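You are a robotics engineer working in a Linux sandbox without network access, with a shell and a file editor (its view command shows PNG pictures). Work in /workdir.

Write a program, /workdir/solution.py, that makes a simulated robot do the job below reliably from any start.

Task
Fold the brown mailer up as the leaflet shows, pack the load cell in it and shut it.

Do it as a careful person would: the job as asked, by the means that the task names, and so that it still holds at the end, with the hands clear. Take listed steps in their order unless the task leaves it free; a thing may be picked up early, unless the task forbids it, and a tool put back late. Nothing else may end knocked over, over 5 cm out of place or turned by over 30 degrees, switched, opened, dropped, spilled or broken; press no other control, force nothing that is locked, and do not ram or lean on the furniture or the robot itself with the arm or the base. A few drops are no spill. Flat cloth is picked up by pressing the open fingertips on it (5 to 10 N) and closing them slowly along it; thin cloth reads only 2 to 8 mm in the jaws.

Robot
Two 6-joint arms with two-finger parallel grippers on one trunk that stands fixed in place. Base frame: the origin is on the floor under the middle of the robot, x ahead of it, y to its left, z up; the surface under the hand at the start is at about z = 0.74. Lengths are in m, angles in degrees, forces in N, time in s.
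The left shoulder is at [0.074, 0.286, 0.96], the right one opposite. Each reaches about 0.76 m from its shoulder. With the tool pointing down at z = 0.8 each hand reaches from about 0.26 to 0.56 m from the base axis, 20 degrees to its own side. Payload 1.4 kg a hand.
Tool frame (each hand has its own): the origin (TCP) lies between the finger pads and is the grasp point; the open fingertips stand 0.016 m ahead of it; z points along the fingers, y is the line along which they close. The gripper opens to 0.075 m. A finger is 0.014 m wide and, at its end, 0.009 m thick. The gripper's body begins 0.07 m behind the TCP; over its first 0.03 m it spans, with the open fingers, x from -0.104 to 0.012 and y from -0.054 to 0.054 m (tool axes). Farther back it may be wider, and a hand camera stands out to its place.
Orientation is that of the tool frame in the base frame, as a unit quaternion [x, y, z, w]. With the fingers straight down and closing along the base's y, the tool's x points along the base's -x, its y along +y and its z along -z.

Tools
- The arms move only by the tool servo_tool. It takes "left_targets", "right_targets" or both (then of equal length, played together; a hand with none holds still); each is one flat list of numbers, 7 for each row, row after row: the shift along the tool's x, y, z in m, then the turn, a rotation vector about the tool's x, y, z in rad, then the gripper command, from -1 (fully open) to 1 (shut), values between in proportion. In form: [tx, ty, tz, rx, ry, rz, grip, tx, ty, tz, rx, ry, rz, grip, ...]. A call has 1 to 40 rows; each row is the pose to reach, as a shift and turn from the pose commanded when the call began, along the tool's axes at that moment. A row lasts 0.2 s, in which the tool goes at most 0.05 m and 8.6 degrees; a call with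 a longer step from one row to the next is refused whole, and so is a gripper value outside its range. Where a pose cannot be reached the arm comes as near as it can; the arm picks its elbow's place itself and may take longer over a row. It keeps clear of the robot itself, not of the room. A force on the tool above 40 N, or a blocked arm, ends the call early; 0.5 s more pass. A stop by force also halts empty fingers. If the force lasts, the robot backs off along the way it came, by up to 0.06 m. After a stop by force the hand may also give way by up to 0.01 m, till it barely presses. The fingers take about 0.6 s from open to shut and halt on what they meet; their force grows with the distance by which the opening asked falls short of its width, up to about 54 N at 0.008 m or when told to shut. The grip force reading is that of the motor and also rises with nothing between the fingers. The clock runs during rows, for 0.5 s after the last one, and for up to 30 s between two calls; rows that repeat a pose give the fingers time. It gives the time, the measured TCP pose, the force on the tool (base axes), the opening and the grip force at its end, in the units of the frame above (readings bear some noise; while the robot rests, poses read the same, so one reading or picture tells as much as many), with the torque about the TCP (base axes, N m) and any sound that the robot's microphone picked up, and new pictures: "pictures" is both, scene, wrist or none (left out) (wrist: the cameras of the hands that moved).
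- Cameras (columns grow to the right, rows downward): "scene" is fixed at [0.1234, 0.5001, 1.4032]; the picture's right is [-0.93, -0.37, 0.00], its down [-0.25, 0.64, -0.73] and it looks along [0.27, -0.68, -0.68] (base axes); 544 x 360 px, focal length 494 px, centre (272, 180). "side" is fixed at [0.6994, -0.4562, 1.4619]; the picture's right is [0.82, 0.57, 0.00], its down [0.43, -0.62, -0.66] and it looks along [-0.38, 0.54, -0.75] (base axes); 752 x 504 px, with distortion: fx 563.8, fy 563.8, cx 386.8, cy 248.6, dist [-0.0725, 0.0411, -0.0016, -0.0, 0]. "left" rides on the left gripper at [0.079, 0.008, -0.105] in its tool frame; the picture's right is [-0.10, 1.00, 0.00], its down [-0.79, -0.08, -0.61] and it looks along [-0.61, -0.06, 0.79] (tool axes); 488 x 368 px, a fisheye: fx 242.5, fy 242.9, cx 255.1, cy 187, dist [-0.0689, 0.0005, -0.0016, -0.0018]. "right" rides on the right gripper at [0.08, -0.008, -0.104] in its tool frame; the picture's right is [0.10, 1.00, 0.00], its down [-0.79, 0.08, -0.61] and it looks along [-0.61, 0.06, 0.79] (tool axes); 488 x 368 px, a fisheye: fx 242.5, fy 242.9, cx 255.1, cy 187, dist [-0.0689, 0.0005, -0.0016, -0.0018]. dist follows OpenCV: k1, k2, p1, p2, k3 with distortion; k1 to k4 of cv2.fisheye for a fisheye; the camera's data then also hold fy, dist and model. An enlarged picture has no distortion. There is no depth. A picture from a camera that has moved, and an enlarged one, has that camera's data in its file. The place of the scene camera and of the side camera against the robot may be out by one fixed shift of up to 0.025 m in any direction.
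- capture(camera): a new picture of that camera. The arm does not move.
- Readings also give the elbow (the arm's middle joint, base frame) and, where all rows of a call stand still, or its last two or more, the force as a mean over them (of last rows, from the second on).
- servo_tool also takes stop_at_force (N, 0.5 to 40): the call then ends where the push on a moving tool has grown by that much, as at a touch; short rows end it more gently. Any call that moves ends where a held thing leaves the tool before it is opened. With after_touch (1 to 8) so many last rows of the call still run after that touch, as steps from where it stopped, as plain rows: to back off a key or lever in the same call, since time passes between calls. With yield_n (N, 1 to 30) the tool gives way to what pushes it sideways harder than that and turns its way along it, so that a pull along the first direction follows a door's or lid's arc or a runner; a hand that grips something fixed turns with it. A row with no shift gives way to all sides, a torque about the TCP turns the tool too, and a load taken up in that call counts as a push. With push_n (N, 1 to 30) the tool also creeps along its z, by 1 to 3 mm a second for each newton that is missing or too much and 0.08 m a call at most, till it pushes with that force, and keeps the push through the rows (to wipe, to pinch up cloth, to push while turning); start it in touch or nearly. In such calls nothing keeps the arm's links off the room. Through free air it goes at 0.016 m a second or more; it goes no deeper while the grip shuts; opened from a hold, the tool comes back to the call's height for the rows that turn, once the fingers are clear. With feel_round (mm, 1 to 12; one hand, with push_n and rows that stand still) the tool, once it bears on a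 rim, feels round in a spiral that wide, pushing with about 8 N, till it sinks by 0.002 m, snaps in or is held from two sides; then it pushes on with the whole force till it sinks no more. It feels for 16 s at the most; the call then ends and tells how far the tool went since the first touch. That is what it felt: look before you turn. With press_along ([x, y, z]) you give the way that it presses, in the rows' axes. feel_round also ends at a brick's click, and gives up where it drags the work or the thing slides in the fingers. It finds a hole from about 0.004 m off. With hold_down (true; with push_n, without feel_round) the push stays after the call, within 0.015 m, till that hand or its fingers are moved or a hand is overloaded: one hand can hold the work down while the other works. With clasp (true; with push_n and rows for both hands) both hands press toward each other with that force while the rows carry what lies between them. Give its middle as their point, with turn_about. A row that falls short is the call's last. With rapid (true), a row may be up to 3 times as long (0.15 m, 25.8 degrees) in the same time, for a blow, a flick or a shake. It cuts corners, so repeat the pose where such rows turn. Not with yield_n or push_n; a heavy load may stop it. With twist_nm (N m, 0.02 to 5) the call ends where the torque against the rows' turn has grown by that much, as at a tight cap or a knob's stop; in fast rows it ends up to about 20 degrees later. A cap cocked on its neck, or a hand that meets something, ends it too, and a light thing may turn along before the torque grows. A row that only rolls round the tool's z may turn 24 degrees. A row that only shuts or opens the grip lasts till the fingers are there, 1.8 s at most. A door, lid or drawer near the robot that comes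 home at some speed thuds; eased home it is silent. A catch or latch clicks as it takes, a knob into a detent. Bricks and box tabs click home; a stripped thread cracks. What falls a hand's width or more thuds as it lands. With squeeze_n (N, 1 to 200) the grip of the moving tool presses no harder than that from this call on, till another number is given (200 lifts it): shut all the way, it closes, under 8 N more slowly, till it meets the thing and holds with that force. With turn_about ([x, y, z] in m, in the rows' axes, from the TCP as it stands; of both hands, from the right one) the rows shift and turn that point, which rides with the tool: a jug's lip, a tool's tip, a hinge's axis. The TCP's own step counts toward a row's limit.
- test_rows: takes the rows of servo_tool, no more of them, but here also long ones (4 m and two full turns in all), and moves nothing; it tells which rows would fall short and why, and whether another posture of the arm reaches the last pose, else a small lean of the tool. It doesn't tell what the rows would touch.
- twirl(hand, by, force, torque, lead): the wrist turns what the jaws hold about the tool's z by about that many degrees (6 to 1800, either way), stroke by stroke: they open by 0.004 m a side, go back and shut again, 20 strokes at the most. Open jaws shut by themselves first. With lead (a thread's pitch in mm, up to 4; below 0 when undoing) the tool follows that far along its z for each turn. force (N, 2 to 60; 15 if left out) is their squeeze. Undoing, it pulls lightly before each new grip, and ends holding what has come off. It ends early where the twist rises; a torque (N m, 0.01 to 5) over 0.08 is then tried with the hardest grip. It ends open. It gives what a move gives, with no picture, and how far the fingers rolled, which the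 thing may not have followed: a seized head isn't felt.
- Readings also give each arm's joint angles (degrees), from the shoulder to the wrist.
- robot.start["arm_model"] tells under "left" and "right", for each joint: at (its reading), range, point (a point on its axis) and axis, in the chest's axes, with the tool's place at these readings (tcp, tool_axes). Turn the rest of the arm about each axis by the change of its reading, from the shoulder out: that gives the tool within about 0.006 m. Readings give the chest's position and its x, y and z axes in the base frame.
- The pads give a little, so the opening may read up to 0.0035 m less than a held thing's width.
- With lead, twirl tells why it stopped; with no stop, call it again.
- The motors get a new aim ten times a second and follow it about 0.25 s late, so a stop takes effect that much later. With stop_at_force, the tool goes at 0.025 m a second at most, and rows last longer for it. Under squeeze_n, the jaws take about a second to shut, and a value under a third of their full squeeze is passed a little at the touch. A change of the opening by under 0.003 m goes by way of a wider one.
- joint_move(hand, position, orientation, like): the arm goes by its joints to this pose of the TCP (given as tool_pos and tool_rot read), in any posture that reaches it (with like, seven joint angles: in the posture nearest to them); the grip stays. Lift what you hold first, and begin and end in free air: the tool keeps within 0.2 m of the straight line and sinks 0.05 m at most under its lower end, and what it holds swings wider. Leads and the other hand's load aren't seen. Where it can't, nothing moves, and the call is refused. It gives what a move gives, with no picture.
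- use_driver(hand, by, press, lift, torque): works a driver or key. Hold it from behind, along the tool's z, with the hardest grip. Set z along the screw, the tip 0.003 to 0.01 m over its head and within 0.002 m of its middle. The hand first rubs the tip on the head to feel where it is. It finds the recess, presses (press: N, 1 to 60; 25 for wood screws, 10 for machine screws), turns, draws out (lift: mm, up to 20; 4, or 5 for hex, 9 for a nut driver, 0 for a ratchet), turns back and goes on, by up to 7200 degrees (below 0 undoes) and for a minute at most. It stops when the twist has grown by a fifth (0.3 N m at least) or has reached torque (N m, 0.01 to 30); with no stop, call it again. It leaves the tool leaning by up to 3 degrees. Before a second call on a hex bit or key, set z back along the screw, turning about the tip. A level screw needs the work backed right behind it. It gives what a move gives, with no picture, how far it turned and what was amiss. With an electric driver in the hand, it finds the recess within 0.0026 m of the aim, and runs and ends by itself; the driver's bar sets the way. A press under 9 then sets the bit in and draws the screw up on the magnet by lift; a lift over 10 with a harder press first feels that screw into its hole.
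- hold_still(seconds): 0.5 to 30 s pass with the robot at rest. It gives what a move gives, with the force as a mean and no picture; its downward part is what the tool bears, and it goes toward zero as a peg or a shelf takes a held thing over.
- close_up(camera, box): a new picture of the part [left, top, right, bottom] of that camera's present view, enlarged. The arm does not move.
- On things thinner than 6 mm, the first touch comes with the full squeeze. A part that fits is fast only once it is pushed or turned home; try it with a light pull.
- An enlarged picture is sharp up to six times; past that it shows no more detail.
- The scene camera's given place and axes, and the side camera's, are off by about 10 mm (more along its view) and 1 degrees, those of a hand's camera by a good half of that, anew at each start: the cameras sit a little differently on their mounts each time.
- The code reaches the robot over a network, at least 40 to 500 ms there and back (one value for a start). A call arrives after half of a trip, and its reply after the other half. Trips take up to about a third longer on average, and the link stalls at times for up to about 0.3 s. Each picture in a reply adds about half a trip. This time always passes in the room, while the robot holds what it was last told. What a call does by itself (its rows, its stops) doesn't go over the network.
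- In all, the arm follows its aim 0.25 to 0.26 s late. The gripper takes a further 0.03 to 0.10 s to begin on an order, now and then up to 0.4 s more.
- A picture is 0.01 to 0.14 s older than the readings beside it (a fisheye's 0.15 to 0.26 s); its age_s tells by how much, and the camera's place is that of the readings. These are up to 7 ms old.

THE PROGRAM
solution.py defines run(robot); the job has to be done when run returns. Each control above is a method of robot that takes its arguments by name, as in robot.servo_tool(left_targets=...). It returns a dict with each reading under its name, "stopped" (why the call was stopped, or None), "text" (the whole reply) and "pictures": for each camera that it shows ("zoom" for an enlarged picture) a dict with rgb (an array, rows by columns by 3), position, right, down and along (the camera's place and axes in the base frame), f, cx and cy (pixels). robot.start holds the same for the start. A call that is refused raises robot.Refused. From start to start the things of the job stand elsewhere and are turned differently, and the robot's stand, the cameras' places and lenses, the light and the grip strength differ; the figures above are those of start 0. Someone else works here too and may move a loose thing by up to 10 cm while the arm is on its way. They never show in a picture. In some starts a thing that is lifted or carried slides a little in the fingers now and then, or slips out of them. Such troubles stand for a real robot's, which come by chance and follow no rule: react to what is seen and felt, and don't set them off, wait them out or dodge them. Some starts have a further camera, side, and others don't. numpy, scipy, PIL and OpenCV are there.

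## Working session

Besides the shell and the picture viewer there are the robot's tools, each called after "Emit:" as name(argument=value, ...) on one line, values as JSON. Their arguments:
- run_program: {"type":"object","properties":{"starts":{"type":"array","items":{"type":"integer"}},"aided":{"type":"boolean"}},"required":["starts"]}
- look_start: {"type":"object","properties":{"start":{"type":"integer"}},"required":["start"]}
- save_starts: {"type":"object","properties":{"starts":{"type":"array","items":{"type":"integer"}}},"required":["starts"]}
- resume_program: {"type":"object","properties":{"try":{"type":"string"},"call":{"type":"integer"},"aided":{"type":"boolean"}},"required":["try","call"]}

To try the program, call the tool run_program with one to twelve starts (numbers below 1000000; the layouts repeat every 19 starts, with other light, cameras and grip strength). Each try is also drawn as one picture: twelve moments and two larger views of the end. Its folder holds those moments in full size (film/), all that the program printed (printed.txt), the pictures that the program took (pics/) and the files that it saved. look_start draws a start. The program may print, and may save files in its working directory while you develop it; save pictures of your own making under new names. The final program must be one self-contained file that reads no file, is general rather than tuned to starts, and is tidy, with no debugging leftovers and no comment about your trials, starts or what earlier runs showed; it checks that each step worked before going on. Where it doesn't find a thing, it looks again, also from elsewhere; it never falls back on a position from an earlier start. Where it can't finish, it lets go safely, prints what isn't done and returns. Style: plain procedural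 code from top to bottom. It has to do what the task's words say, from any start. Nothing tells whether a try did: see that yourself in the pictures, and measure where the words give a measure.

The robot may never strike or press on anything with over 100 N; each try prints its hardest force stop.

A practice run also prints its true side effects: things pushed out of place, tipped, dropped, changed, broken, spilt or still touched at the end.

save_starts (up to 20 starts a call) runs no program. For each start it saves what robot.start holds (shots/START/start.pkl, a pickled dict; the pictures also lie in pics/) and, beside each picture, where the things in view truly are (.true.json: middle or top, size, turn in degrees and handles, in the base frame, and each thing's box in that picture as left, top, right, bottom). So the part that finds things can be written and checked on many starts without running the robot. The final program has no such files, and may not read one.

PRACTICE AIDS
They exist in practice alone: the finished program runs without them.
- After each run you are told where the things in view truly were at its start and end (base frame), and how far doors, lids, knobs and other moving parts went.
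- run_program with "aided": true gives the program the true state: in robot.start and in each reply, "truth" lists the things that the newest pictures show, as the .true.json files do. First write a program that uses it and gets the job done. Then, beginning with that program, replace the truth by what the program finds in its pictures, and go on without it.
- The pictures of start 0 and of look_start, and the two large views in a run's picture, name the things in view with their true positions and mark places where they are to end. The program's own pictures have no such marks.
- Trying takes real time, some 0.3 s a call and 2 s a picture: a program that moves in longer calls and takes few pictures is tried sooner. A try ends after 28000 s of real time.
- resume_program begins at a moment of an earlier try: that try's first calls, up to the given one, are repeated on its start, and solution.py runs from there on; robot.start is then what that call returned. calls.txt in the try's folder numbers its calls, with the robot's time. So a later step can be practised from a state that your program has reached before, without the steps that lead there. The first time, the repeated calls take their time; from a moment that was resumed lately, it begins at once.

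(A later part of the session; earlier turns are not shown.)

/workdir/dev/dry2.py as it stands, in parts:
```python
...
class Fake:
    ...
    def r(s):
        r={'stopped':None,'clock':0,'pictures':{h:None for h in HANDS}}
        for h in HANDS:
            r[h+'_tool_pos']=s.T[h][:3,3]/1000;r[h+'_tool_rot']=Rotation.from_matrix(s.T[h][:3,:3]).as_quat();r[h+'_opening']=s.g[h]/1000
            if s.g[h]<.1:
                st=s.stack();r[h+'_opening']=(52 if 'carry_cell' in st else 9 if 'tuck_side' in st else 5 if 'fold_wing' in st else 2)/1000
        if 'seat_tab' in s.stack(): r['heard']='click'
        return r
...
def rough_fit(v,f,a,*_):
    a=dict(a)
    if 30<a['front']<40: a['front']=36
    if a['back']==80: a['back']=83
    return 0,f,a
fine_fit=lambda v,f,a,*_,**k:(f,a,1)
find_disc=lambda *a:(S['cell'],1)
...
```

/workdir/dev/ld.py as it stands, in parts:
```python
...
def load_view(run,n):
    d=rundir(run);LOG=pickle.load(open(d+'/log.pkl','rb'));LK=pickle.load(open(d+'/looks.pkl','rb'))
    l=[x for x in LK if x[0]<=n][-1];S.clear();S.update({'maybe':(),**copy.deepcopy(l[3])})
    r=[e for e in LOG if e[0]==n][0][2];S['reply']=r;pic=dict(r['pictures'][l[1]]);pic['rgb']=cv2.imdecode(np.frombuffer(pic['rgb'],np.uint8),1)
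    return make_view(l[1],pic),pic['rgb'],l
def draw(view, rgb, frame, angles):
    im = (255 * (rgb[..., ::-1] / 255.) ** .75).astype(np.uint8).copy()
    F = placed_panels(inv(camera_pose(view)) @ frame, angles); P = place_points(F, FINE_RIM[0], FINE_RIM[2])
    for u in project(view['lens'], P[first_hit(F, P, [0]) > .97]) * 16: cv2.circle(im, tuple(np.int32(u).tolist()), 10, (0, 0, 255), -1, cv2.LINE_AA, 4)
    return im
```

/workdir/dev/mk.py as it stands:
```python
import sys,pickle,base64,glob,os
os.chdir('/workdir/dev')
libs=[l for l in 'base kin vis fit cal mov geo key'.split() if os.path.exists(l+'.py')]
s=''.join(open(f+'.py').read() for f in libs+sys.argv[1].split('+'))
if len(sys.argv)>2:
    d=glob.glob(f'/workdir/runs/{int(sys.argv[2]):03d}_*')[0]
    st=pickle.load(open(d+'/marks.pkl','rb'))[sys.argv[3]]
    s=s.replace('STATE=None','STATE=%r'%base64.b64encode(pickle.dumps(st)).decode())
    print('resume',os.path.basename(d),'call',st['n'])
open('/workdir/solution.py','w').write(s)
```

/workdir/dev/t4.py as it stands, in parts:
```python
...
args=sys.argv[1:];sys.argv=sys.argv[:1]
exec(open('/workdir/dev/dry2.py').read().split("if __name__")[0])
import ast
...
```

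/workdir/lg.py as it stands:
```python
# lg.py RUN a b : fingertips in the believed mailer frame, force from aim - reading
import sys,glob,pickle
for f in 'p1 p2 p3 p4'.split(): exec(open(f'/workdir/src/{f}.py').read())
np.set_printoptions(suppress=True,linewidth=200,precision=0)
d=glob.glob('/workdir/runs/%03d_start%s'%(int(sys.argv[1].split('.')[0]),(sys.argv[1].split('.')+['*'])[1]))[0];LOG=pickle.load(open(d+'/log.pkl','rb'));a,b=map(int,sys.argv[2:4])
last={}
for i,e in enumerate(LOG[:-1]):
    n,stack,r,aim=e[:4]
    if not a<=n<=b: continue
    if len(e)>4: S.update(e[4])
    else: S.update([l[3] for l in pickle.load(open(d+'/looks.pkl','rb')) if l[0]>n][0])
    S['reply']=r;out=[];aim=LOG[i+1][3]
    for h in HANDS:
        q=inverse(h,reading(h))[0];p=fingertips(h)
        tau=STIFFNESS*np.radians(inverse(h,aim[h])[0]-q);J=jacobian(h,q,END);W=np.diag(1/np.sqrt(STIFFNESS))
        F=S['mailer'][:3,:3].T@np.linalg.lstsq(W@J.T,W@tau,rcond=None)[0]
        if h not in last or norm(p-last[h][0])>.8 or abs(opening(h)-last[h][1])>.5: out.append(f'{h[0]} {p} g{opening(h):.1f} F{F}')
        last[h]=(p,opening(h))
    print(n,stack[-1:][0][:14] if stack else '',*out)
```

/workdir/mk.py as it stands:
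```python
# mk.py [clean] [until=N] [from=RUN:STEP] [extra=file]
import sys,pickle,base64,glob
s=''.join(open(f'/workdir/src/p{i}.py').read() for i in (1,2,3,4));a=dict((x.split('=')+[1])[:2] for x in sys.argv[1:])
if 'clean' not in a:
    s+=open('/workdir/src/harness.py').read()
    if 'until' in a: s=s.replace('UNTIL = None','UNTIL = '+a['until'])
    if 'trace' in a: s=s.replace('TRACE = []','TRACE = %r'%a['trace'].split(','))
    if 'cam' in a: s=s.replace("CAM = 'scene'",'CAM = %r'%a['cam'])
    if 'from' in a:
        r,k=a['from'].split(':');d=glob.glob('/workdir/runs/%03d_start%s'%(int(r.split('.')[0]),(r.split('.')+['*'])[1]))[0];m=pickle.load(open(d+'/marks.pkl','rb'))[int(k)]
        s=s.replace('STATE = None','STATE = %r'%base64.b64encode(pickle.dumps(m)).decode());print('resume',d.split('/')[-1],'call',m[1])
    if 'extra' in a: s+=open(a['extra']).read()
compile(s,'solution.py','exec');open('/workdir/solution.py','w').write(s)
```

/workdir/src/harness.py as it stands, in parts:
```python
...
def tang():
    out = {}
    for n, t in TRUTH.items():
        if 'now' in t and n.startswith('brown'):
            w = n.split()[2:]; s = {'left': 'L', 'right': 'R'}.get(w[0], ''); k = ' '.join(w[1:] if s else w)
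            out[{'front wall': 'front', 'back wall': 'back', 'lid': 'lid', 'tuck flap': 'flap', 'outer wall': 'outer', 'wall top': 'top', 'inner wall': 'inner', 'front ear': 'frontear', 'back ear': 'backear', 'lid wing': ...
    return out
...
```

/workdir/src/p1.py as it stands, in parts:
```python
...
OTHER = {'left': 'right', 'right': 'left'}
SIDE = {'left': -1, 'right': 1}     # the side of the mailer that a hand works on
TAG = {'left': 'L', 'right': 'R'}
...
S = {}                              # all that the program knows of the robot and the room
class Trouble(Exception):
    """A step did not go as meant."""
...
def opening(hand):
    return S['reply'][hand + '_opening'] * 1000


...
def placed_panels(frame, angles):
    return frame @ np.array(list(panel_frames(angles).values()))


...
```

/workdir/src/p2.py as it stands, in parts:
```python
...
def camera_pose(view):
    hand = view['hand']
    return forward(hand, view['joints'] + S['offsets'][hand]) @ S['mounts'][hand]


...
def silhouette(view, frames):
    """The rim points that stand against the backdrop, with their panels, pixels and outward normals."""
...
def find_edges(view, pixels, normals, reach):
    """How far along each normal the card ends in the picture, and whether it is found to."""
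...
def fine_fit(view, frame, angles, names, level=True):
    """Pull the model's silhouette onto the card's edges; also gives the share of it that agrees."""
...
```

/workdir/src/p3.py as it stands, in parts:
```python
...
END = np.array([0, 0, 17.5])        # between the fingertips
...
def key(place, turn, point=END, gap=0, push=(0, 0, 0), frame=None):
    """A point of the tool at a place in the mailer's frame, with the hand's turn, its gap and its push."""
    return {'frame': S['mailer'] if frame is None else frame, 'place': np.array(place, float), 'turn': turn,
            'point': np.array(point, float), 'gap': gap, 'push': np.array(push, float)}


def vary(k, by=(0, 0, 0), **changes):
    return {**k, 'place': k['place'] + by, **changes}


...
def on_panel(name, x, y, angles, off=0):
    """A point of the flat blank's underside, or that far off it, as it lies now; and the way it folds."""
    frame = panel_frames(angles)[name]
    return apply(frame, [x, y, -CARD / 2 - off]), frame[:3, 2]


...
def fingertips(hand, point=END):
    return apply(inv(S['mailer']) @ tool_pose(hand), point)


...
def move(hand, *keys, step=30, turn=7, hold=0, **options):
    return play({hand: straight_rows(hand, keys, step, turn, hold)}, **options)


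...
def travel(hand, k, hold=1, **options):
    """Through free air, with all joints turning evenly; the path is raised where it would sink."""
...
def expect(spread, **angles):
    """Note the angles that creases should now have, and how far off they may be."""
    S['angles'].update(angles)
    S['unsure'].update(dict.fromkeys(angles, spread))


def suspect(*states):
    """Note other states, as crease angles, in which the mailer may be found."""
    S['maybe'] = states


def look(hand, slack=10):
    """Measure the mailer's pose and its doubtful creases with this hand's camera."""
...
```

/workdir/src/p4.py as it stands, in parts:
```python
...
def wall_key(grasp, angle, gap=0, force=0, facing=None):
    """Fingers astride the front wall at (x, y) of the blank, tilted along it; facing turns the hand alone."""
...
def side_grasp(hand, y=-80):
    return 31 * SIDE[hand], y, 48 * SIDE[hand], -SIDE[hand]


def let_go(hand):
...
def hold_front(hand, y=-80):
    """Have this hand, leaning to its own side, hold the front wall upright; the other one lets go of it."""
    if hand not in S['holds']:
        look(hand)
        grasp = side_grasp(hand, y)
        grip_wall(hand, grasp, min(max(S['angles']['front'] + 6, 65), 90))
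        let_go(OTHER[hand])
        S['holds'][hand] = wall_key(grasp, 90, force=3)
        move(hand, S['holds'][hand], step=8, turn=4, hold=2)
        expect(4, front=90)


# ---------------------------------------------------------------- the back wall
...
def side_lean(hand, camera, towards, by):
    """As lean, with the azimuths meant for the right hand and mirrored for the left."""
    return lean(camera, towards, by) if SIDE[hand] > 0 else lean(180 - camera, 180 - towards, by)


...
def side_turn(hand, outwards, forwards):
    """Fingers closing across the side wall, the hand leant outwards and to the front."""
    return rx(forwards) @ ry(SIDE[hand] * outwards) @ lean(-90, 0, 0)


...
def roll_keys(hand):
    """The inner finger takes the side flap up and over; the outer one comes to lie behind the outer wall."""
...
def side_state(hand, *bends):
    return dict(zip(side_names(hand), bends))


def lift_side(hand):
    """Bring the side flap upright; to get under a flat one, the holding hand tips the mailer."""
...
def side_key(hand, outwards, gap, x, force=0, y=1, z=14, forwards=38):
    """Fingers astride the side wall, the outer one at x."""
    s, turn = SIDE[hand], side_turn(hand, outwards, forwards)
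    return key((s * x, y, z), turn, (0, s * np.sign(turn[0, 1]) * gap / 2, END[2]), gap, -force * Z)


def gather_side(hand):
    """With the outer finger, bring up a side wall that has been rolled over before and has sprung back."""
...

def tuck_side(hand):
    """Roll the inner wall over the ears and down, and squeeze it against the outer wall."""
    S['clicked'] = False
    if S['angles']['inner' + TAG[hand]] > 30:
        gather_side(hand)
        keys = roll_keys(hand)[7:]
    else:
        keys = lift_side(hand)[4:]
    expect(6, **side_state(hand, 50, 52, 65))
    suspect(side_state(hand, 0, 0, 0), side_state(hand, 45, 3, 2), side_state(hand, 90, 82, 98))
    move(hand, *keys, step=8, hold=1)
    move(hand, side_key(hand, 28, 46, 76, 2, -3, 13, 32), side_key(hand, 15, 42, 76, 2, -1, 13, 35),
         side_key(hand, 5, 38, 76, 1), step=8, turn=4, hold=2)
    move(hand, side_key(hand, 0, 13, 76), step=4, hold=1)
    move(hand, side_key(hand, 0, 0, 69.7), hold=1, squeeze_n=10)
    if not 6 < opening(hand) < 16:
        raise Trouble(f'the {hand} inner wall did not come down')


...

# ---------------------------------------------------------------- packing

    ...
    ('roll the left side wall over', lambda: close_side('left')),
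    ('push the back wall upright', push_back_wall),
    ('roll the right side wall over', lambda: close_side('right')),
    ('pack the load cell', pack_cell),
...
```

```bash
cd /workdir && cut -c1-230 runs/068_start10/out.txt | sed 's/frontear/fe/g;s/backear/be/g' | head -42; python3 lg.py 68 196 235
```

```text
== 9 roll the left side wall over call 170 t 439.4 
  171 look r [421 116 -88] [ 8.9 -7.9 -2.2] front=87/89 back=64/61 outerR=45/90 feL=90/78 q 0.97
  180 look l [420 116 -88] [ 7.5 -9.4 -2.2] front=90/90 back=64/61 feL=90/78 q 0.95
  ! 189 ['tuck_side'] stopped stopped in row 4 (left hand): the held thing left the tool; the commanded pose is now the measured one
    195 seat_tab:1445 l[-70  -1  14] g8.6 | feL=89 innerL=111 outerL=90 topL=69 feR=83 front=89 beL=89 outerR=42 beR=85 back=62 | [415 125 741] -87.0 0
    197 seat_tab:1448 l[-71  -3  13] g11.8 | feL=90 outerL=90 innerL=103 topL=78 feR=83 front=89 beL=90 outerR=42 beR=85 back=62 | [415 125 742] -86.0 0
  ! 198 ['seat_tab'] heard click
    199 seat_tab:1448 l[-72  -4  13] g14.4 | feL=90 outerL=90 innerL=101 topL=80 feR=83 front=89 beL=90 outerR=42 beR=85 back=62 | [414 125 742] -85.0 0
    201 seat_tab:1449 l[-70  -1  11] g9.7 | feL=89 outerL=90 innerL=100 topL=80 feR=83 front=89 beL=89 outerR=42 beR=85 back=62 | [414 125 742] -86.0 0
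    203 seat_tab:1451 l[-70  -1  11] g26.3 | feL=89 outerL=89 innerL=99 topL=80 feR=83 front=89 beL=89 outerR=42 beR=85 back=62 | [414 125 742] -86.0 0
    205 seat_tab:1452 l[-70 -10  62] g26.3 | topL=80 feR=83 front=89 feL=89 innerL=99 outerL=89 outerR=42 beL=89 beR=85 back=62 | [414 125 741] -86.0 0
    207 seat_tab:1453 l[-109  -29  124] g26.3 | feR=83 front=89 outerR=42 beR=85 topL=80 back=62 feL=89 innerL=99 outerL=89 beL=89 | [414 125 741] -86.0 0
  208 look l [422 114 -87] [  7.5 -10.8  -1.5] front=91/89 back=64/62 outerL=94/89 topL=82/80 innerL=98/99 q 0.97
== 10 push the back wall upright call 208 t 499.2 
  209 look l [423 115 -87] [ 9.2 -9.7 -1. ] front=87/89 back=63/62 q 0.91
    212 push_back_wall:1488 l[-64  78  25] g0.2 | beL=89 feR=83 front=89 outerR=42 outerL=89 innerL=99 topL=80 back=62 beR=85 | [414 125 741] -86.0 0
    214 push_back_wall:1489 l[-62  65  31] g0.2 | beL=89 feR=83 front=89 outerL=89 innerL=99 topL=80 outerR=42 back=73 beR=85 feL=89 | [414 125 742] -86.0 0
    216 push_back_wall:1490 l[-65  55  35] g0.2 r[ 32 -46  39] g2.3 | beL=89 feR=86 front=91 outerL=89 innerL=99 topL=80 outerR=42 back=75 beR=85 feL=89 | [410 127 743] -85.0 2
    218 push_back_wall:1493 l[-64  69  36] g0.2 r[ 29 -49  39] g2.3 | feR=85 beL=90 front=91 outerR=42 topL=80 outerL=89 innerL=99 beR=85 back=74 | [411 126 743] -86.0 1
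    220 push_back_wall:1494 l[-136   68   84] g0.2 | feR=85 front=90 outerR=42 beR=85 back=74 beL=90 topL=80 feL=89 innerL=99 outerL=89 | [411 126 742] -86.0 1
  221 look l [419 115 -88] [  8.5 -11.   -1.9] front=86/91 back=77/74 q 0.95
    224 push_back_wall:1488 l[-64  70  30] g0.0 | beL=90 feR=84 front=90 outerL=89 innerL=99 topL=80 outerR=42 back=74 beR=85 feL=89 | [411 126 741] -86.0 0
    226 push_back_wall:1489 l[-63  65  33] g0.0 | beL=89 feR=84 front=90 outerL=89 topL=80 innerL=99 outerR=42 back=74 beR=85 feL=89 | [411 126 742] -86.0 0
    228 push_back_wall:1490 l[-66  54  36] g0.0 r[ 32 -43  38] g2.3 | beL=90 feR=86 front=92 outerL=89 topL=80 innerL=99 outerR=42 back=74 beR=85 feL=89 | [408 127 743] -84.0 2
    230 push_back_wall:1493 l[-65  69  35] g0.0 r[ 30 -47  38] g2.3 | feR=86 beL=90 front=91 outerR=42 topL=80 outerL=89 innerL=99 back=74 beR=85 | [408 127 742] -85.0 1
    232 push_back_wall:1494 l[-135   67   83] g0.0 | feR=85 front=91 outerR=42 beR=85 beL=90 back=74 topL=80 feL=89 outerL=89 innerL=99 | [408 127 742] -85.0 0
  233 look l [416 115 -87] [  8.2 -10.6  -2.1] front=85/91 back=77/74 q 0.91
    236 push_back_wall:1488 l[-63  70  32] g0.0 | beL=90 feR=85 front=90 outerL=89 topL=80 innerL=99 outerR=42 back=74 beR=85 feL=89 | [408 127 741] -85.0 0
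    238 push_back_wall:1489 l[-63  65  33] g0.0 | beL=89 feR=85 front=90 outerL=89 topL=80 innerL=99 outerR=42 back=74 beR=85 feL=89 | [408 127 742] -85.0 0
    240 push_back_wall:1490 l[-65  50  37] g0.0 r[ 33 -45  38] g2.4 | beL=90 feR=86 front=92 outerL=89 topL=80 innerL=99 outerR=42 back=74 beR=85 feL=89 | [402 127 743] -83.0 3
    242 push_back_wall:1493 l[-63  71  37] g0.0 r[ 31 -46  38] g2.3 | feR=86 beL=90 front=91 outerR=42 topL=80 outerL=89 innerL=99 beR=85 back=74 | [405 126 742] -85.0 0
    244 push_back_wall:1494 l[-135   67   81] g0.0 | feR=85 front=91 outerR=42 beR=85 beL=90 back=74 topL=80 feL=89 outerL=89 innerL=99 | [405 126 741] -86.0 0
  245 look l [413 116 -87] [  7.6 -10.4  -1.2] front=86/91 back=77/74 q 0.93
>> 245 Trying to push the back wall upright: the back wall does not stay upright.
  254 look r [414 117 -87] [ 9.1 -8.8 -1.2] front=91/91 back=76/74 q 0.77
    257 push_back_wall:1476 r[ 53 -42  70] g29.5 | feR=86 outerR=42 front=91 beR=85 back=74 topL=80 innerL=99 feL=89 outerL=89 | [405 126 741] -86.0 0
    259 push_back_wall:1476 r[ 32 -44  39] g29.5 | feR=86 front=91 outerR=42 beR=85 back=74 feL=89 innerL=99 topL=80 outerL=89 | [405 126 741] -86.0 0
    261 push_back_wall:1476 r[ 32 -44  38] g2.7 | feR=85 front=90 outerR=42 beR=85 back=74 feL=89 innerL=99 topL=80 outerL=89 | [407 126 742] -86.0 0
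    263 push_back_wall:1476 r[ 32 -44  37] g2.7 | feR=84 front=90 outerR=42 beR=85 back=74 feL=89 innerL=99 topL=80 outerL=89 | [407 126 741] -86.0 0
  264 look l [414 116 -87] [  7.3 -10.   -1.4] front=92/90 back=75/74 q 0.95
    267 push_back_wall:1488 l[-63  71  30] g0.0 | beL=90 feR=84 front=90 outerL=89 innerL=99 outerR=42 topL=80 back=74 beR=85 feL=89 | [407 126 741] -86.0 0
    269 push_back_wall:1489 l[-63  64  32] g0.0 | beL=89 feR=84 front=90 outerL=89 topL=80 innerL=99 outerR=42 back=74 beR=85 feL=89 | [407 126 742] -85.0 0
196 seat_tab l [-71.  -3.  13.] g11.8 F[-0.  1. -6.] r [ 32. -43.  38.] g2.3 F[-1.  0. -4.]Traceback (most recent call last):
  File "/workdir/lg.py", line 14, in <module>
    q=inverse(h,reading(h))[0];p=fingertips(h)
                ~~~~~~~^^^
  File "<string>", line 173, in reading
KeyError: 'left_tool_pos'
```

```bash
cd /workdir && sed -i "s/    if not a<=n<=b: continue/    if not a<=n<=b or 'left_tool_pos' not in r: continue/" lg.py; python3 lg.py 68 211 243; grep -n "heard\|back=[89]" runs/068_start10/out.txt | cut -c1-150; grep -n "latch\|hump" dev/*.py | head
```

```text
211 push_back_wall l [-64.  78.  25.] g0.2 F[1. 0. 0.] r [ 30. -47.  39.] g2.3 F[-1.  0. -4.]
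213 push_back_wall l [-62.  65.  31.] g0.2 F[-0. -1.  1.]
215 push_back_wall l [-65.  55.  35.] g0.2 F[ 1. -5.  1.] r [ 32. -46.  39.] g2.3 F[-2.  3. -4.]
217 push_back_wall l [-64.  69.  36.] g0.2 F[ 1.  0. -0.] r [ 29. -49.  39.] g2.3 F[-1.  1. -4.]
219 push_back_wall l [-136.   68.   84.] g0.2 F[-0. -0.  0.]
221 snapshot l [-67. -53. 155.] g75.1 F[-0. -0.  0.]
222 push_back_wall l [-136.   71.   85.] g0.0 F[-0.  0. -0.] r [ 30. -45.  39.] g2.3 F[-1.  0. -4.]
223 push_back_wall l [-64.  70.  30.] g0.0 F[0. 0. 1.]
225 push_back_wall l [-63.  65.  33.] g0.0 F[ 0. -1.  1.]
227 push_back_wall l [-66.  54.  36.] g0.0 F[ 2. -8.  0.] r [ 32. -43.  38.] g2.3 F[-2.  5. -4.]
229 push_back_wall l [-65.  69.  35.] g0.0 F[ 1.  0. -0.] r [ 30. -47.  38.] g2.3 F[-1.  1. -4.]
231 push_back_wall l [-135.   67.   83.] g0.0 F[-1.  0.  1.]
233 snapshot l [-66. -52. 155.] g74.3 F[-0. -0.  0.]
234 push_back_wall l [-137.   71.   84.] g0.0 F[-0. -0.  0.] r [ 30. -44.  38.] g2.3 F[-1.  1. -4.]
235 push_back_wall l [-63.  70.  32.] g0.0 F[1. 0. 0.]
237 push_back_wall l [-63.  65.  33.] g0.0 F[-0. -1.  1.]
239 push_back_wall l [-65.  50.  37.] g0.0 F[ 3. -9. -0.] r [ 33. -45.  38.] g2.4 F[-3.  8. -5.]
241 push_back_wall l [-63.  71.  37.] g0.0 F[ 1. -0. -1.] r [ 31. -46.  38.] g2.3 F[-2.  1. -5.]
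243 push_back_wall l [-135.   67.   81.] g0.0 F[-1.  0.  1.]
7:  ! 198 ['seat_tab'] heard click
```

```bash
cd /workdir && python3 - <<'E'
import cv2,numpy as np
ims=[cv2.resize(cv2.imread(f'runs/068_start10/tr{n}.jpg')[90:290,130:400],None,fx=2.6,fy=2.6,interpolation=cv2.INTER_CUBIC) for n in (212,216,240,244)]
cv2.imwrite('pics/a.png',np.vstack([np.hstack(ims[:2]),np.hstack(ims[2:])]))
E
```

```text
(no output)
```

View /workdir/pics/a.png

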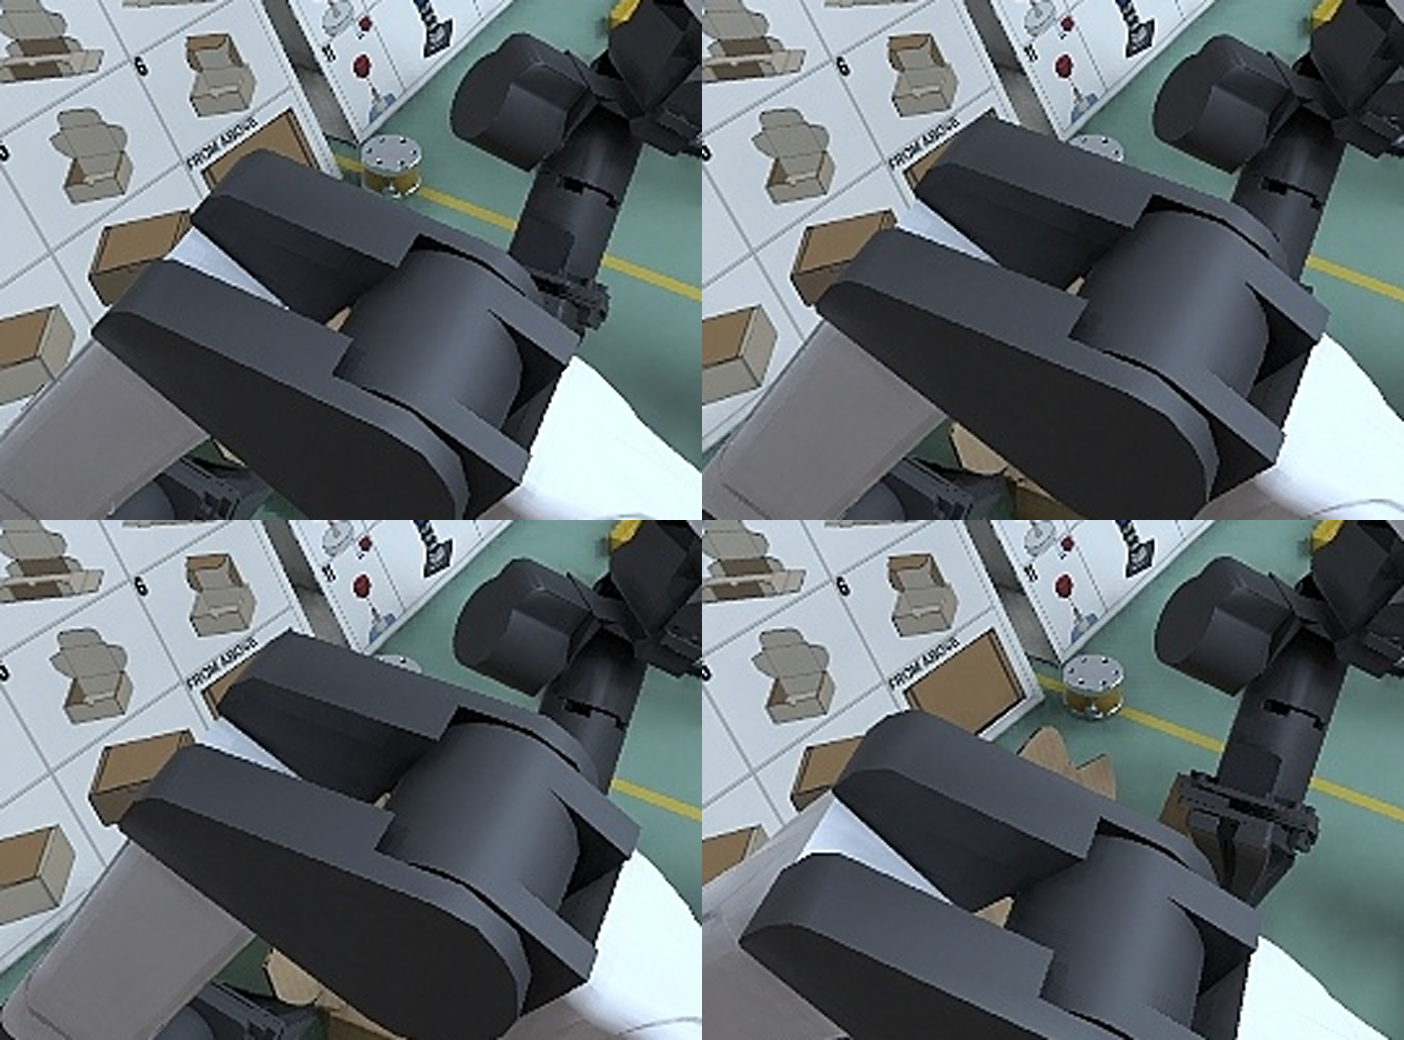

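```bash
cd /workdir && cat > /tmp/x1.py <<'E'


def test():
    hold_front('right')
    look('left')
    held = wall_key(side_grasp('right'), 90, force=3)
    keys = lift_side('left')
    S['clicked'] = False
    move('right', wall_key(side_grasp('right'), 63, force=3), turn=3, hold=2)
    move('left', *keys[4:], step=8, hold=1)
    hand = 'left'
    move(hand, side_key(hand, 28, 46, 76, 2, -3, 13, 32), side_key(hand, 15, 42, 76, 2, -1, 13, 35),
         side_key(hand, 5, 38, 76, 1), step=8, turn=4, hold=2)
    for gap in (30, 24, 18, 13):
        move(hand, side_key(hand, 0, gap, 76), step=4, hold=1)
    move(hand, side_key(hand, 0, 0, 69.7), hold=1, squeeze_n=10)
    s = -1
    place = fingertips(hand) * [0, 1, 1] + s * 69.7 * X
    def rocked(by, force):
        return key(place, side_turn(hand, -by, 38), END, 0, -force * Z)
    move(hand, rocked(0, 5), step=10, hold=1, squeeze_n=12)
    for by in (7, 10, 13, 16):
        if not S['clicked']:
            move(hand, rocked(by, 5), turn=2, hold=2)
    move(hand, rocked(0, 3), turn=3, hold=2)
    for a in (70, 78, 85, 90, 96):
        move('right', wall_key(side_grasp('right'), a, force=3), turn=3, hold=2)
    move(hand, side_key(hand, 0, 26, 82.7), hold=1, squeeze_n=200)
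    for a in (96, 90, 80, 70, 60, 70, 80, 90, 96):
        move('right', wall_key(side_grasp('right'), a, force=3), turn=3, hold=2)

STEPS = STEPS[:9] + (('test', test),)
E
python3 mk.py from=67.10:9 trace=test extra=/tmp/x1.py
```

```text
resume 067_start10 call 170
```

Emit:
resume_program(try="067_start10", call=170, aided=true)

```text
start 10: the program ran to its end; ended at 544 s after 95 calls; force stops 0; side effects: none; picture: runs/069_start10/film.png
truly, at the start (base frame, m): brown mailer middle [0.4, 0.043, 0.741], turned -73.0 degrees; load cell middle [0.547, -0.141, 0.758], turned 27.0 degrees; brown mailer inside top [0.404, 0.044, 0.743], turned -73.0 degrees; brown mailer left front ear middle [0.31, 0.108, 0.741], turned to -0.0 degrees (shut 90.0, open 0.0); red cable nut middle [0.435, -0.377, 0.897], turned -90.0 degrees; brown mailer left outer wall middle [0.371, 0.137, 0.741], turned to -0.0 degrees (shut 90.0, open 0.0); cable bushing middle [0.435, -0.377, 0.881], turned -90.0 degrees; brown mailer left wall top middle [0.363, 0.163, 0.741], turned to -0.0 degrees (shut 90.0, open 0.0); brown mailer front wall middle [0.335, 0.023, 0.741], turned to 0.0 degrees (shut 90.0, open 0.0); blue head plate middle [0.435, -0.377, 0.869], turned -90.0 degrees; brown mailer left inner wall middle [0.355, 0.189, 0.741], turned to -0.0 degrees (shut 90.0, open 0.0); rubber middle [0.435, -0.377, 0.855], turned -90.0 degrees; neck disc middle [0.435, -0.377, 0.842], turned -90.0 degrees; brown mailer left back ear middle [0.438, 0.148, 0.741], turned to 0.0 degrees (shut 90.0, open 0.0); rubber middle [0.435, -0.377, 0.83], turned -90.0 degrees; brown mailer back wall middle [0.466, 0.064, 0.741], turned to -0.0 degrees (shut 90.0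, open 0.0)
truly, at the end (base frame, m): brown mailer middle [0.419, 0.126, 0.741], turned -86.0 degrees; load cell middle [0.594, -0.133, 0.758], turned 27.0 degrees; brown mailer inside top [0.423, 0.126, 0.743], turned -86.0 degrees; blue head plate middle [0.435, -0.377, 0.869], turned -90.0 degrees; neck disc middle [0.435, -0.377, 0.842], turned -90.0 degrees; rubber middle [0.435, -0.377, 0.83], turned -90.0 degrees; neck disc middle [0.435, -0.377, 0.817], turned -90.0 degrees; rubber middle [0.435, -0.377, 0.805], turned -90.0 degrees; neck disc middle [0.435, -0.377, 0.792], turned -90.0 degrees; brown mailer left wall top middle [0.414, 0.196, 0.791], turned to 80.1 degrees (shut 90.0, open 0.0); rubber middle [0.435, -0.377, 0.78], turned -90.0 degrees; brown mailer left front ear middle [0.389, 0.194, 0.764], turned to 89.3 degrees (shut 90.0, open 0.0); brown mailer left outer wall middle [0.414, 0.199, 0.766], turned to 89.5 degrees (shut 90.0, open 0.0); brown mailer left inner wall middle [0.414, 0.192, 0.768], turned to 99.0 degrees (shut 90.0, open 0.0); brown mailer left lid wing middle [0.501, 0.211, 0.822], turned to 0.1 degrees (shut 90.0, open 0.0); brown mailer left back ear middle [0.452, 0.199, 0.77], turned to 89.1 degrees (shut 90.0, open 0.0)
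truly, parts that move: brown mailer left front ear turns from 90 (shut) to 0 (open) degrees: -0 at the start, -0 to 94 on the way, 89.3 at the end; brown mailer left outer wall turns from 90 (shut) to 0 (open) degrees: -0 at the start, -0 to 92.2 on the way, 89.5 at the end; brown mailer left wall top turns from 90 (shut) to 0 (open) degrees: -0 at the start, -0 to 96.7 on the way, 80.1 at the end; brown mailer front wall turns from 90 (shut) to 0 (open) degrees: 0 at the start, 0 to 91.6 on the way, 91.5 at the end; brown mailer left inner wall turns from 90 (shut) to 0 (open) degrees: -0 at the start, -0 to 110.5 on the way, 99 at the end; brown mailer left back ear turns from 90 (shut) to 0 (open) degrees: 0 at the start, 0 to 94.5 on the way, 89.1 at the end; brown mailer back wall turns from 90 (shut) to 0 (open) degrees: -0 at the start, -0 to 61.8 on the way, 61.8 at the end; brown mailer right front ear turns from 90 (shut) to 0 (open) degrees: 83.6 at the start, 81.1 to 85.9 on the way, 85.9 at the end
```

```bash
cd /workdir && cat > tr.sh <<'E'
#!/bin/bash
# tr.sh RUNDIR names... : trace lines with only these angles
d=$(ls -d runs/$1* | tail -1); shift
python3 - "$d" "$@" <<'P'
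import sys,re
for l in open(sys.argv[1]+'/out.txt'):
    p=l.rstrip().split('|')
    if len(p)==3:
        a=dict(x.split('=') for x in p[1].split());print(re.sub(' +',' ',p[0]),*[f'{n}={a.get(n,"-")}' for n in sys.argv[2:]],re.sub(' +',' ',p[2]))
    else: print(l.rstrip()[:170].replace('the commanded pose is now the measured one',''))
P
E
chmod +x tr.sh; ./tr.sh 069 front back outerL topL innerL | tail -42
```

```text
 178 test:1869 r[ 32 -46 39] g2.2  front=89 back=61 outerL=- topL=- innerL=-  [412 124 741] -86.0 0
 180 test:1869 l[-31 -46 39] g2.3  front=89 back=61 outerL=- topL=- innerL=-  [412 124 741] -86.0 0
 182 test:1869 l[-31 -46 39] g22.4  front=89 back=61 outerL=- topL=- innerL=-  [412 124 742] -86.0 0
 184 test:1869 l[-82 -47 171] g22.4  front=89 back=61 outerL=- topL=- innerL=-  [412 124 742] -86.0 0
 186 test:1869 r[ 32 -45 39] g2.2  front=89 back=61 outerL=- topL=- innerL=-  [413 125 741] -86.0 0
  187 look l [420 114 -88] [  7.3 -10.9  -2.3] front=88/89 back=62/61 frontearL=90/78 q 0.92
 190 test:1872 l[-205 -3 15] g0.0  front=89 back=61 outerL=- topL=- innerL=-  [413 125 741] -86.0 0
 192 test:1872 r[ 36 -41 50] g2.2  front=88 back=61 outerL=- topL=- innerL=-  [415 127 757] -86.0 12
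 194 test:1872 l[-159 -5 14] g0.0  front=88 back=61 outerL=- topL=- innerL=-  [415 127 757] -86.0 12
 196 test:1872 r[ 31 -44 39] g2.2 l[-160 -10 20] g0.0  front=89 back=62 outerL=15 topL=8 innerL=6  [415 124 742] -86.0 0
 198 test:1872 l[-95 -6 81] g0.0  front=89 back=62 outerL=74 topL=7 innerL=6  [415 124 742] -86.0 0
 200 test:1874 r[ 33 -60 36] g2.2  front=63 back=62 outerL=74 topL=6 innerL=5  [415 122 742] -86.0 0
 202 test:1875 l[-61 5 26] g49.7  front=63 back=61 outerL=92 topL=95 innerL=22  [415 122 741] -87.0 0
 204 test:1877 l[-56 -2 15] g36.4  front=63 back=61 outerL=87 topL=97 innerL=48  [415 122 742] -86.0 0
 206 test:1880 l[-59 0 16] g28.1  front=63 back=61 outerL=88 topL=96 innerL=58  [415 122 742] -86.0 0
 208 test:1880 l[-62 1 15] g23.6  front=62 back=62 outerL=89 topL=96 innerL=63  [415 122 741] -86.0 0
 210 test:1880 l[-64 2 16] g19.1  front=63 back=62 outerL=90 topL=82 innerL=83  [415 122 741] -87.0 0
  ! 211 ['test'] stopped stopped in row 2 (left hand): the held thing left the tool; 
 215 test:1880 l[-69 1 15] g13.4  front=62 back=62 outerL=89 topL=72 innerL=106  [416 122 741] -87.0 0
 217 test:1881 l[-68 1 15] g8.9  front=62 back=62 outerL=90 topL=70 innerL=110  [416 122 741] -87.0 0
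 219 test:1886 l[-69 0 14] g8.9  front=62 back=62 outerL=90 topL=70 innerL=110  [416 122 741] -87.0 0
 221 test:1889 l[-70 -1 14] g12.2  front=62 back=62 outerL=91 topL=77 innerL=103  [416 122 742] -86.0 0
 223 test:1889 l[-71 -1 14] g15.0  front=62 back=62 outerL=91 topL=79 innerL=101  [416 122 741] -86.0 0
  ! 224 ['test'] heard click
 225 test:1889 l[-72 -2 13] g17.8  front=62 back=62 outerL=91 topL=79 innerL=101  [416 122 741] -86.0 0
 227 test:1890 l[-70 -6 7] g9.6  front=62 back=62 outerL=89 topL=81 innerL=99  [416 123 742] -86.0 0
 229 test:1892 r[ 32 -55 37] g2.2  front=68 back=62 outerL=89 topL=81 innerL=99  [416 124 741] -86.0 0
 231 test:1892 r[ 33 -50 38] g2.2  front=75 back=62 outerL=89 topL=81 innerL=99  [416 124 741] -86.0 0
 233 test:1892 r[ 32 -46 39] g2.6  front=75 back=62 outerL=89 topL=81 innerL=100  [419 127 742] -85.0 1
 235 test:1892 r[ 31 -42 41] g3.2  front=76 back=62 outerL=89 topL=80 innerL=100  [421 128 743] -84.0 2
 237 test:1892 r[ 30 -38 42] g2.9  front=83 back=62 outerL=90 topL=80 innerL=100  [421 128 743] -85.0 2
 239 test:1893 l[-72 2 13] g26.4  front=89 back=62 outerL=90 topL=80 innerL=99  [416 127 743] -85.0 2
 241 test:1895 r[ 31 -39 41] g2.2  front=90 back=62 outerL=90 topL=80 innerL=99  [416 127 743] -85.0 2
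 243 test:1895 r[ 30 -41 40] g2.1  front=89 back=62 outerL=90 topL=80 innerL=99  [417 126 743] -86.0 1
 245 test:1895 r[ 30 -47 39] g2.1  front=85 back=62 outerL=89 topL=80 innerL=99  [417 125 747] -87.0 6
 247 test:1895 r[ 30 -54 38] g2.1  front=80 back=62 outerL=89 topL=80 innerL=99  [416 125 750] -86.0 10
 249 test:1895 r[ 30 -59 35] g2.1  front=77 back=62 outerL=89 topL=80 innerL=99  [416 124 754] -87.0 16
 251 test:1895 r[ 31 -53 37] g2.1  front=77 back=62 outerL=89 topL=80 innerL=99  [417 125 748] -86.0 8
 253 test:1895 r[ 32 -47 39] g2.1  front=77 back=62 outerL=89 topL=80 innerL=99  [417 124 742] -86.0 1
 255 test:1895 r[ 31 -40 39] g2.1  front=86 back=62 outerL=89 topL=80 innerL=99  [419 125 742] -86.0 0
 257 test:1895 r[ 31 -36 39] g2.1  front=92 back=62 outerL=90 topL=80 innerL=99  [419 126 742] -86.0 0
DONE t 544.1
```

```bash
cd /workdir && python3 - <<'E'
p=open('src/p4.py').read()
a=p.index('def tuck_side(hand):');b=p.index('# ---------------------------------------------------------------- packing')
p=p[:a]+'''def doubt_side(hand):
    """From here on, a side wall that is let go may be found in any of its states."""
    expect(6, **side_state(hand, 50, 52, 65))
    suspect(side_state(hand, 0, 0, 0), side_state(hand, 45, 3, 2), side_state(hand, 90, 82, 98))


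def tuck_side(hand):
    """Roll the inner wall over the ears and down into the tray, between the fingers."""
    if S['angles']['inner' + TAG[hand]] > 30:
        gather_side(hand)
        keys = roll_keys(hand)[7:]
    else:
        keys = lift_side(hand)[4:]
    move(hand, *keys, step=8, hold=1)
    move(hand, side_key(hand, 28, 46, 76, 2, -3, 13, 32), side_key(hand, 15, 42, 76, 2, -1, 13, 35),
         side_key(hand, 5, 38, 76, 1), step=8, turn=4, hold=2)


def squeeze_side(hand):
    move(hand, side_key(hand, 0, 13, 76), step=4, hold=1)
    move(hand, side_key(hand, 0, 0, 69.7), hold=1, squeeze_n=10)
    if not 6 < opening(hand) < 16:
        raise Trouble(f'the {hand} inner wall did not come down')


def trap_back_wall(hand):
    """Squeeze the side wall while the other hand draws the lid upright; the back ear can enter only before."""
    other, lid = OTHER[hand], S['angles']['lid']
    s, turn = SIDE[other], side_lean(other, 0, -15, 60)

    def at(wall, bend=0, off=0, force=0):
        place, way = on_panel('flap', s * 42, 200, {'back': wall, 'lid': lid + bend}, off)
        return key(place, turn, (0, np.sign(turn[1, 1]) * 37, END[2]), 74, force * way)

    move(hand, side_key(hand, 0, 30, 76, 4, z=9), step=4, hold=1, squeeze_n=200)
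    let_go(other)
    back = S['angles']['back']
    k = at(back, off=12)
    travel(other, vary(k, (s * 90, 0, 20)))
    move(other, k)
    move(other, *[at(wall, force=1) for wall in (65, 75, 83) if wall > back], at(90, 4, force=1),
         at(90, 12, force=1), step=8, hold=2)
    squeeze_side(hand)
    k = at(80, off=10)
    move(other, k, step=10)
    move(other, vary(k, (s * 90, 0, 20)))
    expect(3, **side_state(hand, 90, 72, 108))
    expect(12, front=62, back=82, lid=lid)
    look(other, 5)


def seat_tab(hand):
    """Rock the squeezed wall inwards till its tab clicks into the base, then take the fingers off it."""
    s = SIDE[hand]
    place = fingertips(hand) * [0, 1, 1] + s * 69.7 * X

    def rocked(by, force):
        return key(place, side_turn(hand, -by, 38), END, 0, -force * Z)

    move(hand, rocked(0, 5), step=10, hold=1, squeeze_n=12)
    for by in (7, 10, 13, 16):
        if not S['clicked']:
            move(hand, rocked(by, 5), turn=2, hold=2)
    move(hand, rocked(0, 3), rocked(0, 0), turn=3, hold=2)
    k = side_key(hand, 0, 26, 82.7) if S['clicked'] else side_key(hand, 20, 60, 95)
    move(hand, k, step=8, hold=1, squeeze_n=200)
    move(hand, vary(k, (0, -10, 50)), step=15)
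    move(hand, vary(k, (s * 40, -30, 110)))


def side_is_locked(hand):
    return S['angles']['outer' + TAG[hand]] > 75 and S['angles']['inner' + TAG[hand]] > 85


def close_side(hand):
    other, depth = OTHER[hand], -80 if hand == 'left' else -83
    hold_front(other, depth)
    look(hand)
    for _ in range(3):
        if side_is_locked(hand):
            return
        S['clicked'] = False
        try:
            tuck_side(hand)
            if S['angles']['back'] > 80:
                squeeze_side(hand)
            else:
                trap_back_wall(hand)
                hold_front(other, depth)
            seat_tab(hand)
        finally:
            doubt_side(hand)
        expect(8, back=S['angles']['back'])
        look(hand, 5)
    if not side_is_locked(hand):
        raise Trouble(f'the {hand} inner wall did not lock')


'''+p[b:]
p=p.replace("""    ('push the back wall upright', push_back_wall),
""","")
p=p.replace('''        S['holds'][hand] = wall_key(grasp, 90, force=3)
        move(hand, S['holds'][hand], step=8, turn=4, hold=2)
''','''        S['holds'][hand] = wall_key(grasp, 90, force=3)
        if S['clicked'] and S['angles']['front'] < 80:
            move(hand, wall_key(grasp, 102, force=3), step=8, turn=4, hold=3)
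        move(hand, S['holds'][hand], step=8, turn=4, hold=2)
''')
open('src/p4.py','w').write(p)
p=open('dev/dry2.py').read()
p=p.replace("9 if 'tuck_side' in st","9 if 'squeeze_side' in st").replace("    if a['back']==80: a['back']=83\n","    if a['back']==82: a['back']=88\n").replace("    return 0,f,a\n","    return a['outerL']+a['outerR'],f,a\n")
open('dev/dry2.py','w').write(p)
E
python3 dev/dry2.py 10; python3 mk.py from=67.10:9 trace=trap_back_wall,seat_tab,hold_front
```

```text
10 [415. 110. -89.] 297 calls 2157 rows 36s cell wedgel lev lev gripl0/64 gripr0/62 gripl0/94 cell
     hands=-7(r:hold_front/grip_wall/travel:[214]) card=-9(r:pack_cell/carry_cell:[58])
resume 067_start10 call 170
```

Emit:
resume_program(try="067_start10", call=170, aided=true)

```text
start 10: the program ran to its end; ended at 528 s after 51 calls; force stops 0; side effects: cell box left side is still touched; cell box left inner is still touched; picture: runs/070_start10/film.png
truly, at the start (base frame, m): brown mailer middle [0.4, 0.043, 0.741], turned -73.0 degrees; load cell middle [0.547, -0.141, 0.758], turned 27.0 degrees; brown mailer inside top [0.404, 0.044, 0.743], turned -73.0 degrees; brown mailer left front ear middle [0.31, 0.108, 0.741], turned to -0.0 degrees (shut 90.0, open 0.0); red cable nut middle [0.435, -0.377, 0.897], turned -90.0 degrees; brown mailer left outer wall middle [0.371, 0.137, 0.741], turned to -0.0 degrees (shut 90.0, open 0.0); cable bushing middle [0.435, -0.377, 0.881], turned -90.0 degrees; brown mailer left wall top middle [0.363, 0.163, 0.741], turned to -0.0 degrees (shut 90.0, open 0.0); brown mailer front wall middle [0.335, 0.023, 0.741], turned to 0.0 degrees (shut 90.0, open 0.0); blue head plate middle [0.435, -0.377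, 0.869], turned -90.0 degrees; brown mailer left inner wall middle [0.355, 0.189, 0.741], turned to -0.0 degrees (shut 90.0, open 0.0); rubber middle [0.435, -0.377, 0.855], turned -90.0 degrees; neck disc middle [0.435, -0.377, 0.842], turned -90.0 degrees; brown mailer left back ear middle [0.438, 0.148, 0.741], turned to 0.0 degrees (shut 90.0, open 0.0); rubber middle [0.435, -0.377, 0.83], turned -90.0 degrees; brown mailer back wall middle [0.466, 0.064, 0.741], turned to -0.0 degrees (shut 90.0, open 0.0)
truly, at the end (base frame, m): brown mailer middle [0.413, 0.124, 0.742], turned -87.0 degrees; load cell middle [0.594, -0.133, 0.758], turned 27.0 degrees; brown mailer inside top [0.417, 0.125, 0.743], turned -87.0 degrees; brown mailer left outer wall middle [0.409, 0.197, 0.767], turned to 89.9 degrees (shut 90.0, open 0.0); brown mailer left inner wall middle [0.41, 0.191, 0.77], turned to 110.6 degrees (shut 90.0, open 0.0); brown mailer left front ear middle [0.371, 0.192, 0.771], turned to 89.4 degrees (shut 90.0, open 0.0); brown mailer left wall top middle [0.409, 0.194, 0.792], turned to 69.4 degrees (shut 90.0, open 0.0); brown mailer left back ear middle [0.437, 0.196, 0.767], turned to 89.4 degrees (shut 90.0, open 0.0); brown mailer front wall middle [0.357, 0.122, 0.763], turned to 61.3 degrees (shut 90.0, open 0.0); brown mailer left lid wing middle [0.454, 0.205, 0.834], turned to 0.1 degrees (shut 90.0, open 0.0); brown mailer back wall middle [0.459, 0.126, 0.767], turned to 85.2 degrees (shut 90.0, open 0.0); brown mailer lid middle [0.457, 0.126, 0.833], turned to 9.2 degrees (shut 90.0, open 0.0); brown mailer tuck flap middle [0.452, 0.126, 0.896], turned to 1.4 degrees (shut 90.0, open 0.0); brown mailer right lid wing middle [0.461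, 0.047, 0.833], turned to 0.1 degrees (shut 90.0, open 0.0); brown mailer right front ear middle [0.377, 0.05, 0.77], turned to 81.0 degrees (shut 90.0, open 0.0); brown mailer right inner wall middle [0.419, -0.008, 0.795], turned to 1.2 degrees (shut 90.0, open 0.0)
truly, parts that move: brown mailer left front ear turns from 90 (shut) to 0 (open) degrees: -0 at the start, -0 to 89.4 on the way, 89.4 at the end; brown mailer left outer wall turns from 90 (shut) to 0 (open) degrees: -0 at the start, -0 to 90 on the way, 89.9 at the end; brown mailer left wall top turns from 90 (shut) to 0 (open) degrees: -0 at the start, -0 to 97.4 on the way, 69.4 at the end; brown mailer front wall turns from 90 (shut) to 0 (open) degrees: 0 at the start, 0 to 89.3 on the way, 61.3 at the end; brown mailer left inner wall turns from 90 (shut) to 0 (open) degrees: -0 at the start, -0 to 110.7 on the way, 110.6 at the end; brown mailer left back ear turns from 90 (shut) to 0 (open) degrees: 0 at the start, 0 to 89.4 on the way, 89.4 at the end; brown mailer back wall turns from 90 (shut) to 0 (open) degrees: -0 at the start, -0 to 85.7 on the way, 85.2 at the end; brown mailer right front ear turns from 90 (shut) to 0 (open) degrees: 83.6 at the start, 81 to 83.7 on the way, 81 at the end
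```

```bash
cd /workdir && ./tr.sh 070 front back lid topL innerL topR | tail -n +10 | head -90
```

```text
  187 look l [421 116 -88] [ 7.6 -9.4 -2.3] front=90/89 back=65/61 frontearL=90/78 q 0.96
 197 trap_back_wall:1454 l[-59 0 9] g30.2  front=89 back=62 lid=- topL=97 innerL=58 topR=-  [415 124 741] -87.0 0
 199 trap_back_wall:1455 r[ 32 -43 40] g2.2  front=89 back=62 lid=- topL=97 innerL=58 topR=-  [415 124 742] -86.0 0
 201 trap_back_wall:1455 r[ 32 -43 40] g22.3  front=85 back=62 lid=- topL=96 innerL=59 topR=-  [414 125 741] -86.0 0
 203 trap_back_wall:1455 r[ 83 -45 170] g22.3  front=85 back=62 lid=- topL=96 innerL=59 topR=-  [414 125 741] -86.0 0
 206 trap_back_wall:1459 r[ 40 97 124] g74.4  front=85 back=62 lid=- topL=96 innerL=60 topR=-  [414 126 741] -86.0 0
 208 trap_back_wall:1460 r[ 40 5 146] g74.5  front=82 back=73 lid=24 topL=90 innerL=67 topR=-  [412 126 743] -87.0 2
 210 trap_back_wall:1462 l[-68 -1 11] g13.4  front=62 back=85 lid=10 topL=71 innerL=106 topR=-  [411 123 742] -89.0 0
 212 trap_back_wall:1462 l[-69 -2 12] g9.0  front=62 back=86 lid=12 topL=69 innerL=111 topR=-  [413 123 742] -88.0 0
 214 trap_back_wall:1464 r[ 38 59 142] g74.4  front=61 back=86 lid=9 topL=69 innerL=111 topR=-  [413 123 742] -88.0 0
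 216 trap_back_wall:1465 r[127 61 159] g74.4  front=61 back=86 lid=9 topL=69 innerL=111 topR=-  [413 123 742] -87.0 0
  218 look r [425 113 -90] [11.5 -9.7 -2.7] front=60/61 back=85/86 lid=9/9 outerL=89/90 topL=76/69 innerL=111/111 q 0.55 0.55 0.81
  ! 220 ['snapshot'] right hand out of reach, approached as far as the arm can row 10 (row 10: the arm would meet the other arm; short by 0.007 m and 7.0 degrees)
  ! 221 ['set_aim'] stopped stopped (left hand): the arm was blocked (forearm on the other arm); the commanded pose is now the measured on
  ! 221 ['set_aim'] stopped (left hand) the arm was blocked (forearm on the other arm); 
  221 look r [421 111 -89] [  7.6 -12.7  -2. ] front=63/61 back=85/85 q 0.58 0.58 0.88
CRASH     look(hand)
    ~~~~^^^^^^
  File "solution.py", line 1843, in look
    cv2.imwrite(f'look{N[0]:03d}.jpg', draw(view, S['reply']['pictures'][hand]['rgb'], S['mailer'], A))
                                                  ~~~~~~~~~~~~~~~~~~~~~~^^^^^^
KeyError: 'right'
```

```bash
cd /workdir && cat > /tmp/s.py <<'E'
exec(open('/workdir/dev/ld.py').read())
ims=[]
for n in (217,218,219):
    view,rgb,l=load_view('70',n)
    sp={'front':6,'back':6,'lid':6,**S['unsure']}
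    sc,f,a=rough_fit(view,S['mailer'],S['angles'],sp,5);f,a,q=fine_fit(view,f,a,list(sp));print(n,q,{k:round(a[k]) for k in sp})
    im=draw(view,rgb,f,a)
    F=placed_panels(inv(camera_pose(view))@f,a);pl,ow,px,nm=silhouette(view,F);off,found=find_edges(view,px,nm,3)
    for u,ok,o in zip(px,found,off): cv2.circle(im,tuple(np.int32(u).tolist()),2,(0,255,0) if ok and abs(o)<1.5 else (255,0,0),-1)
    ims.append(im)
cv2.imwrite('/workdir/pics/a.png',np.hstack(ims))
E
python3 /tmp/s.py
```

```text
217 0.5476190476190477 {'front': 63, 'back': 92, 'lid': 1, 'outerL': 87, 'topL': 74, 'innerL': 110}
218 0.8125 {'front': 60, 'back': 85, 'lid': 9, 'outerL': 89, 'topL': 76, 'innerL': 111}
219 0.6078431372549019 {'front': 65, 'back': 86, 'lid': 8}
```

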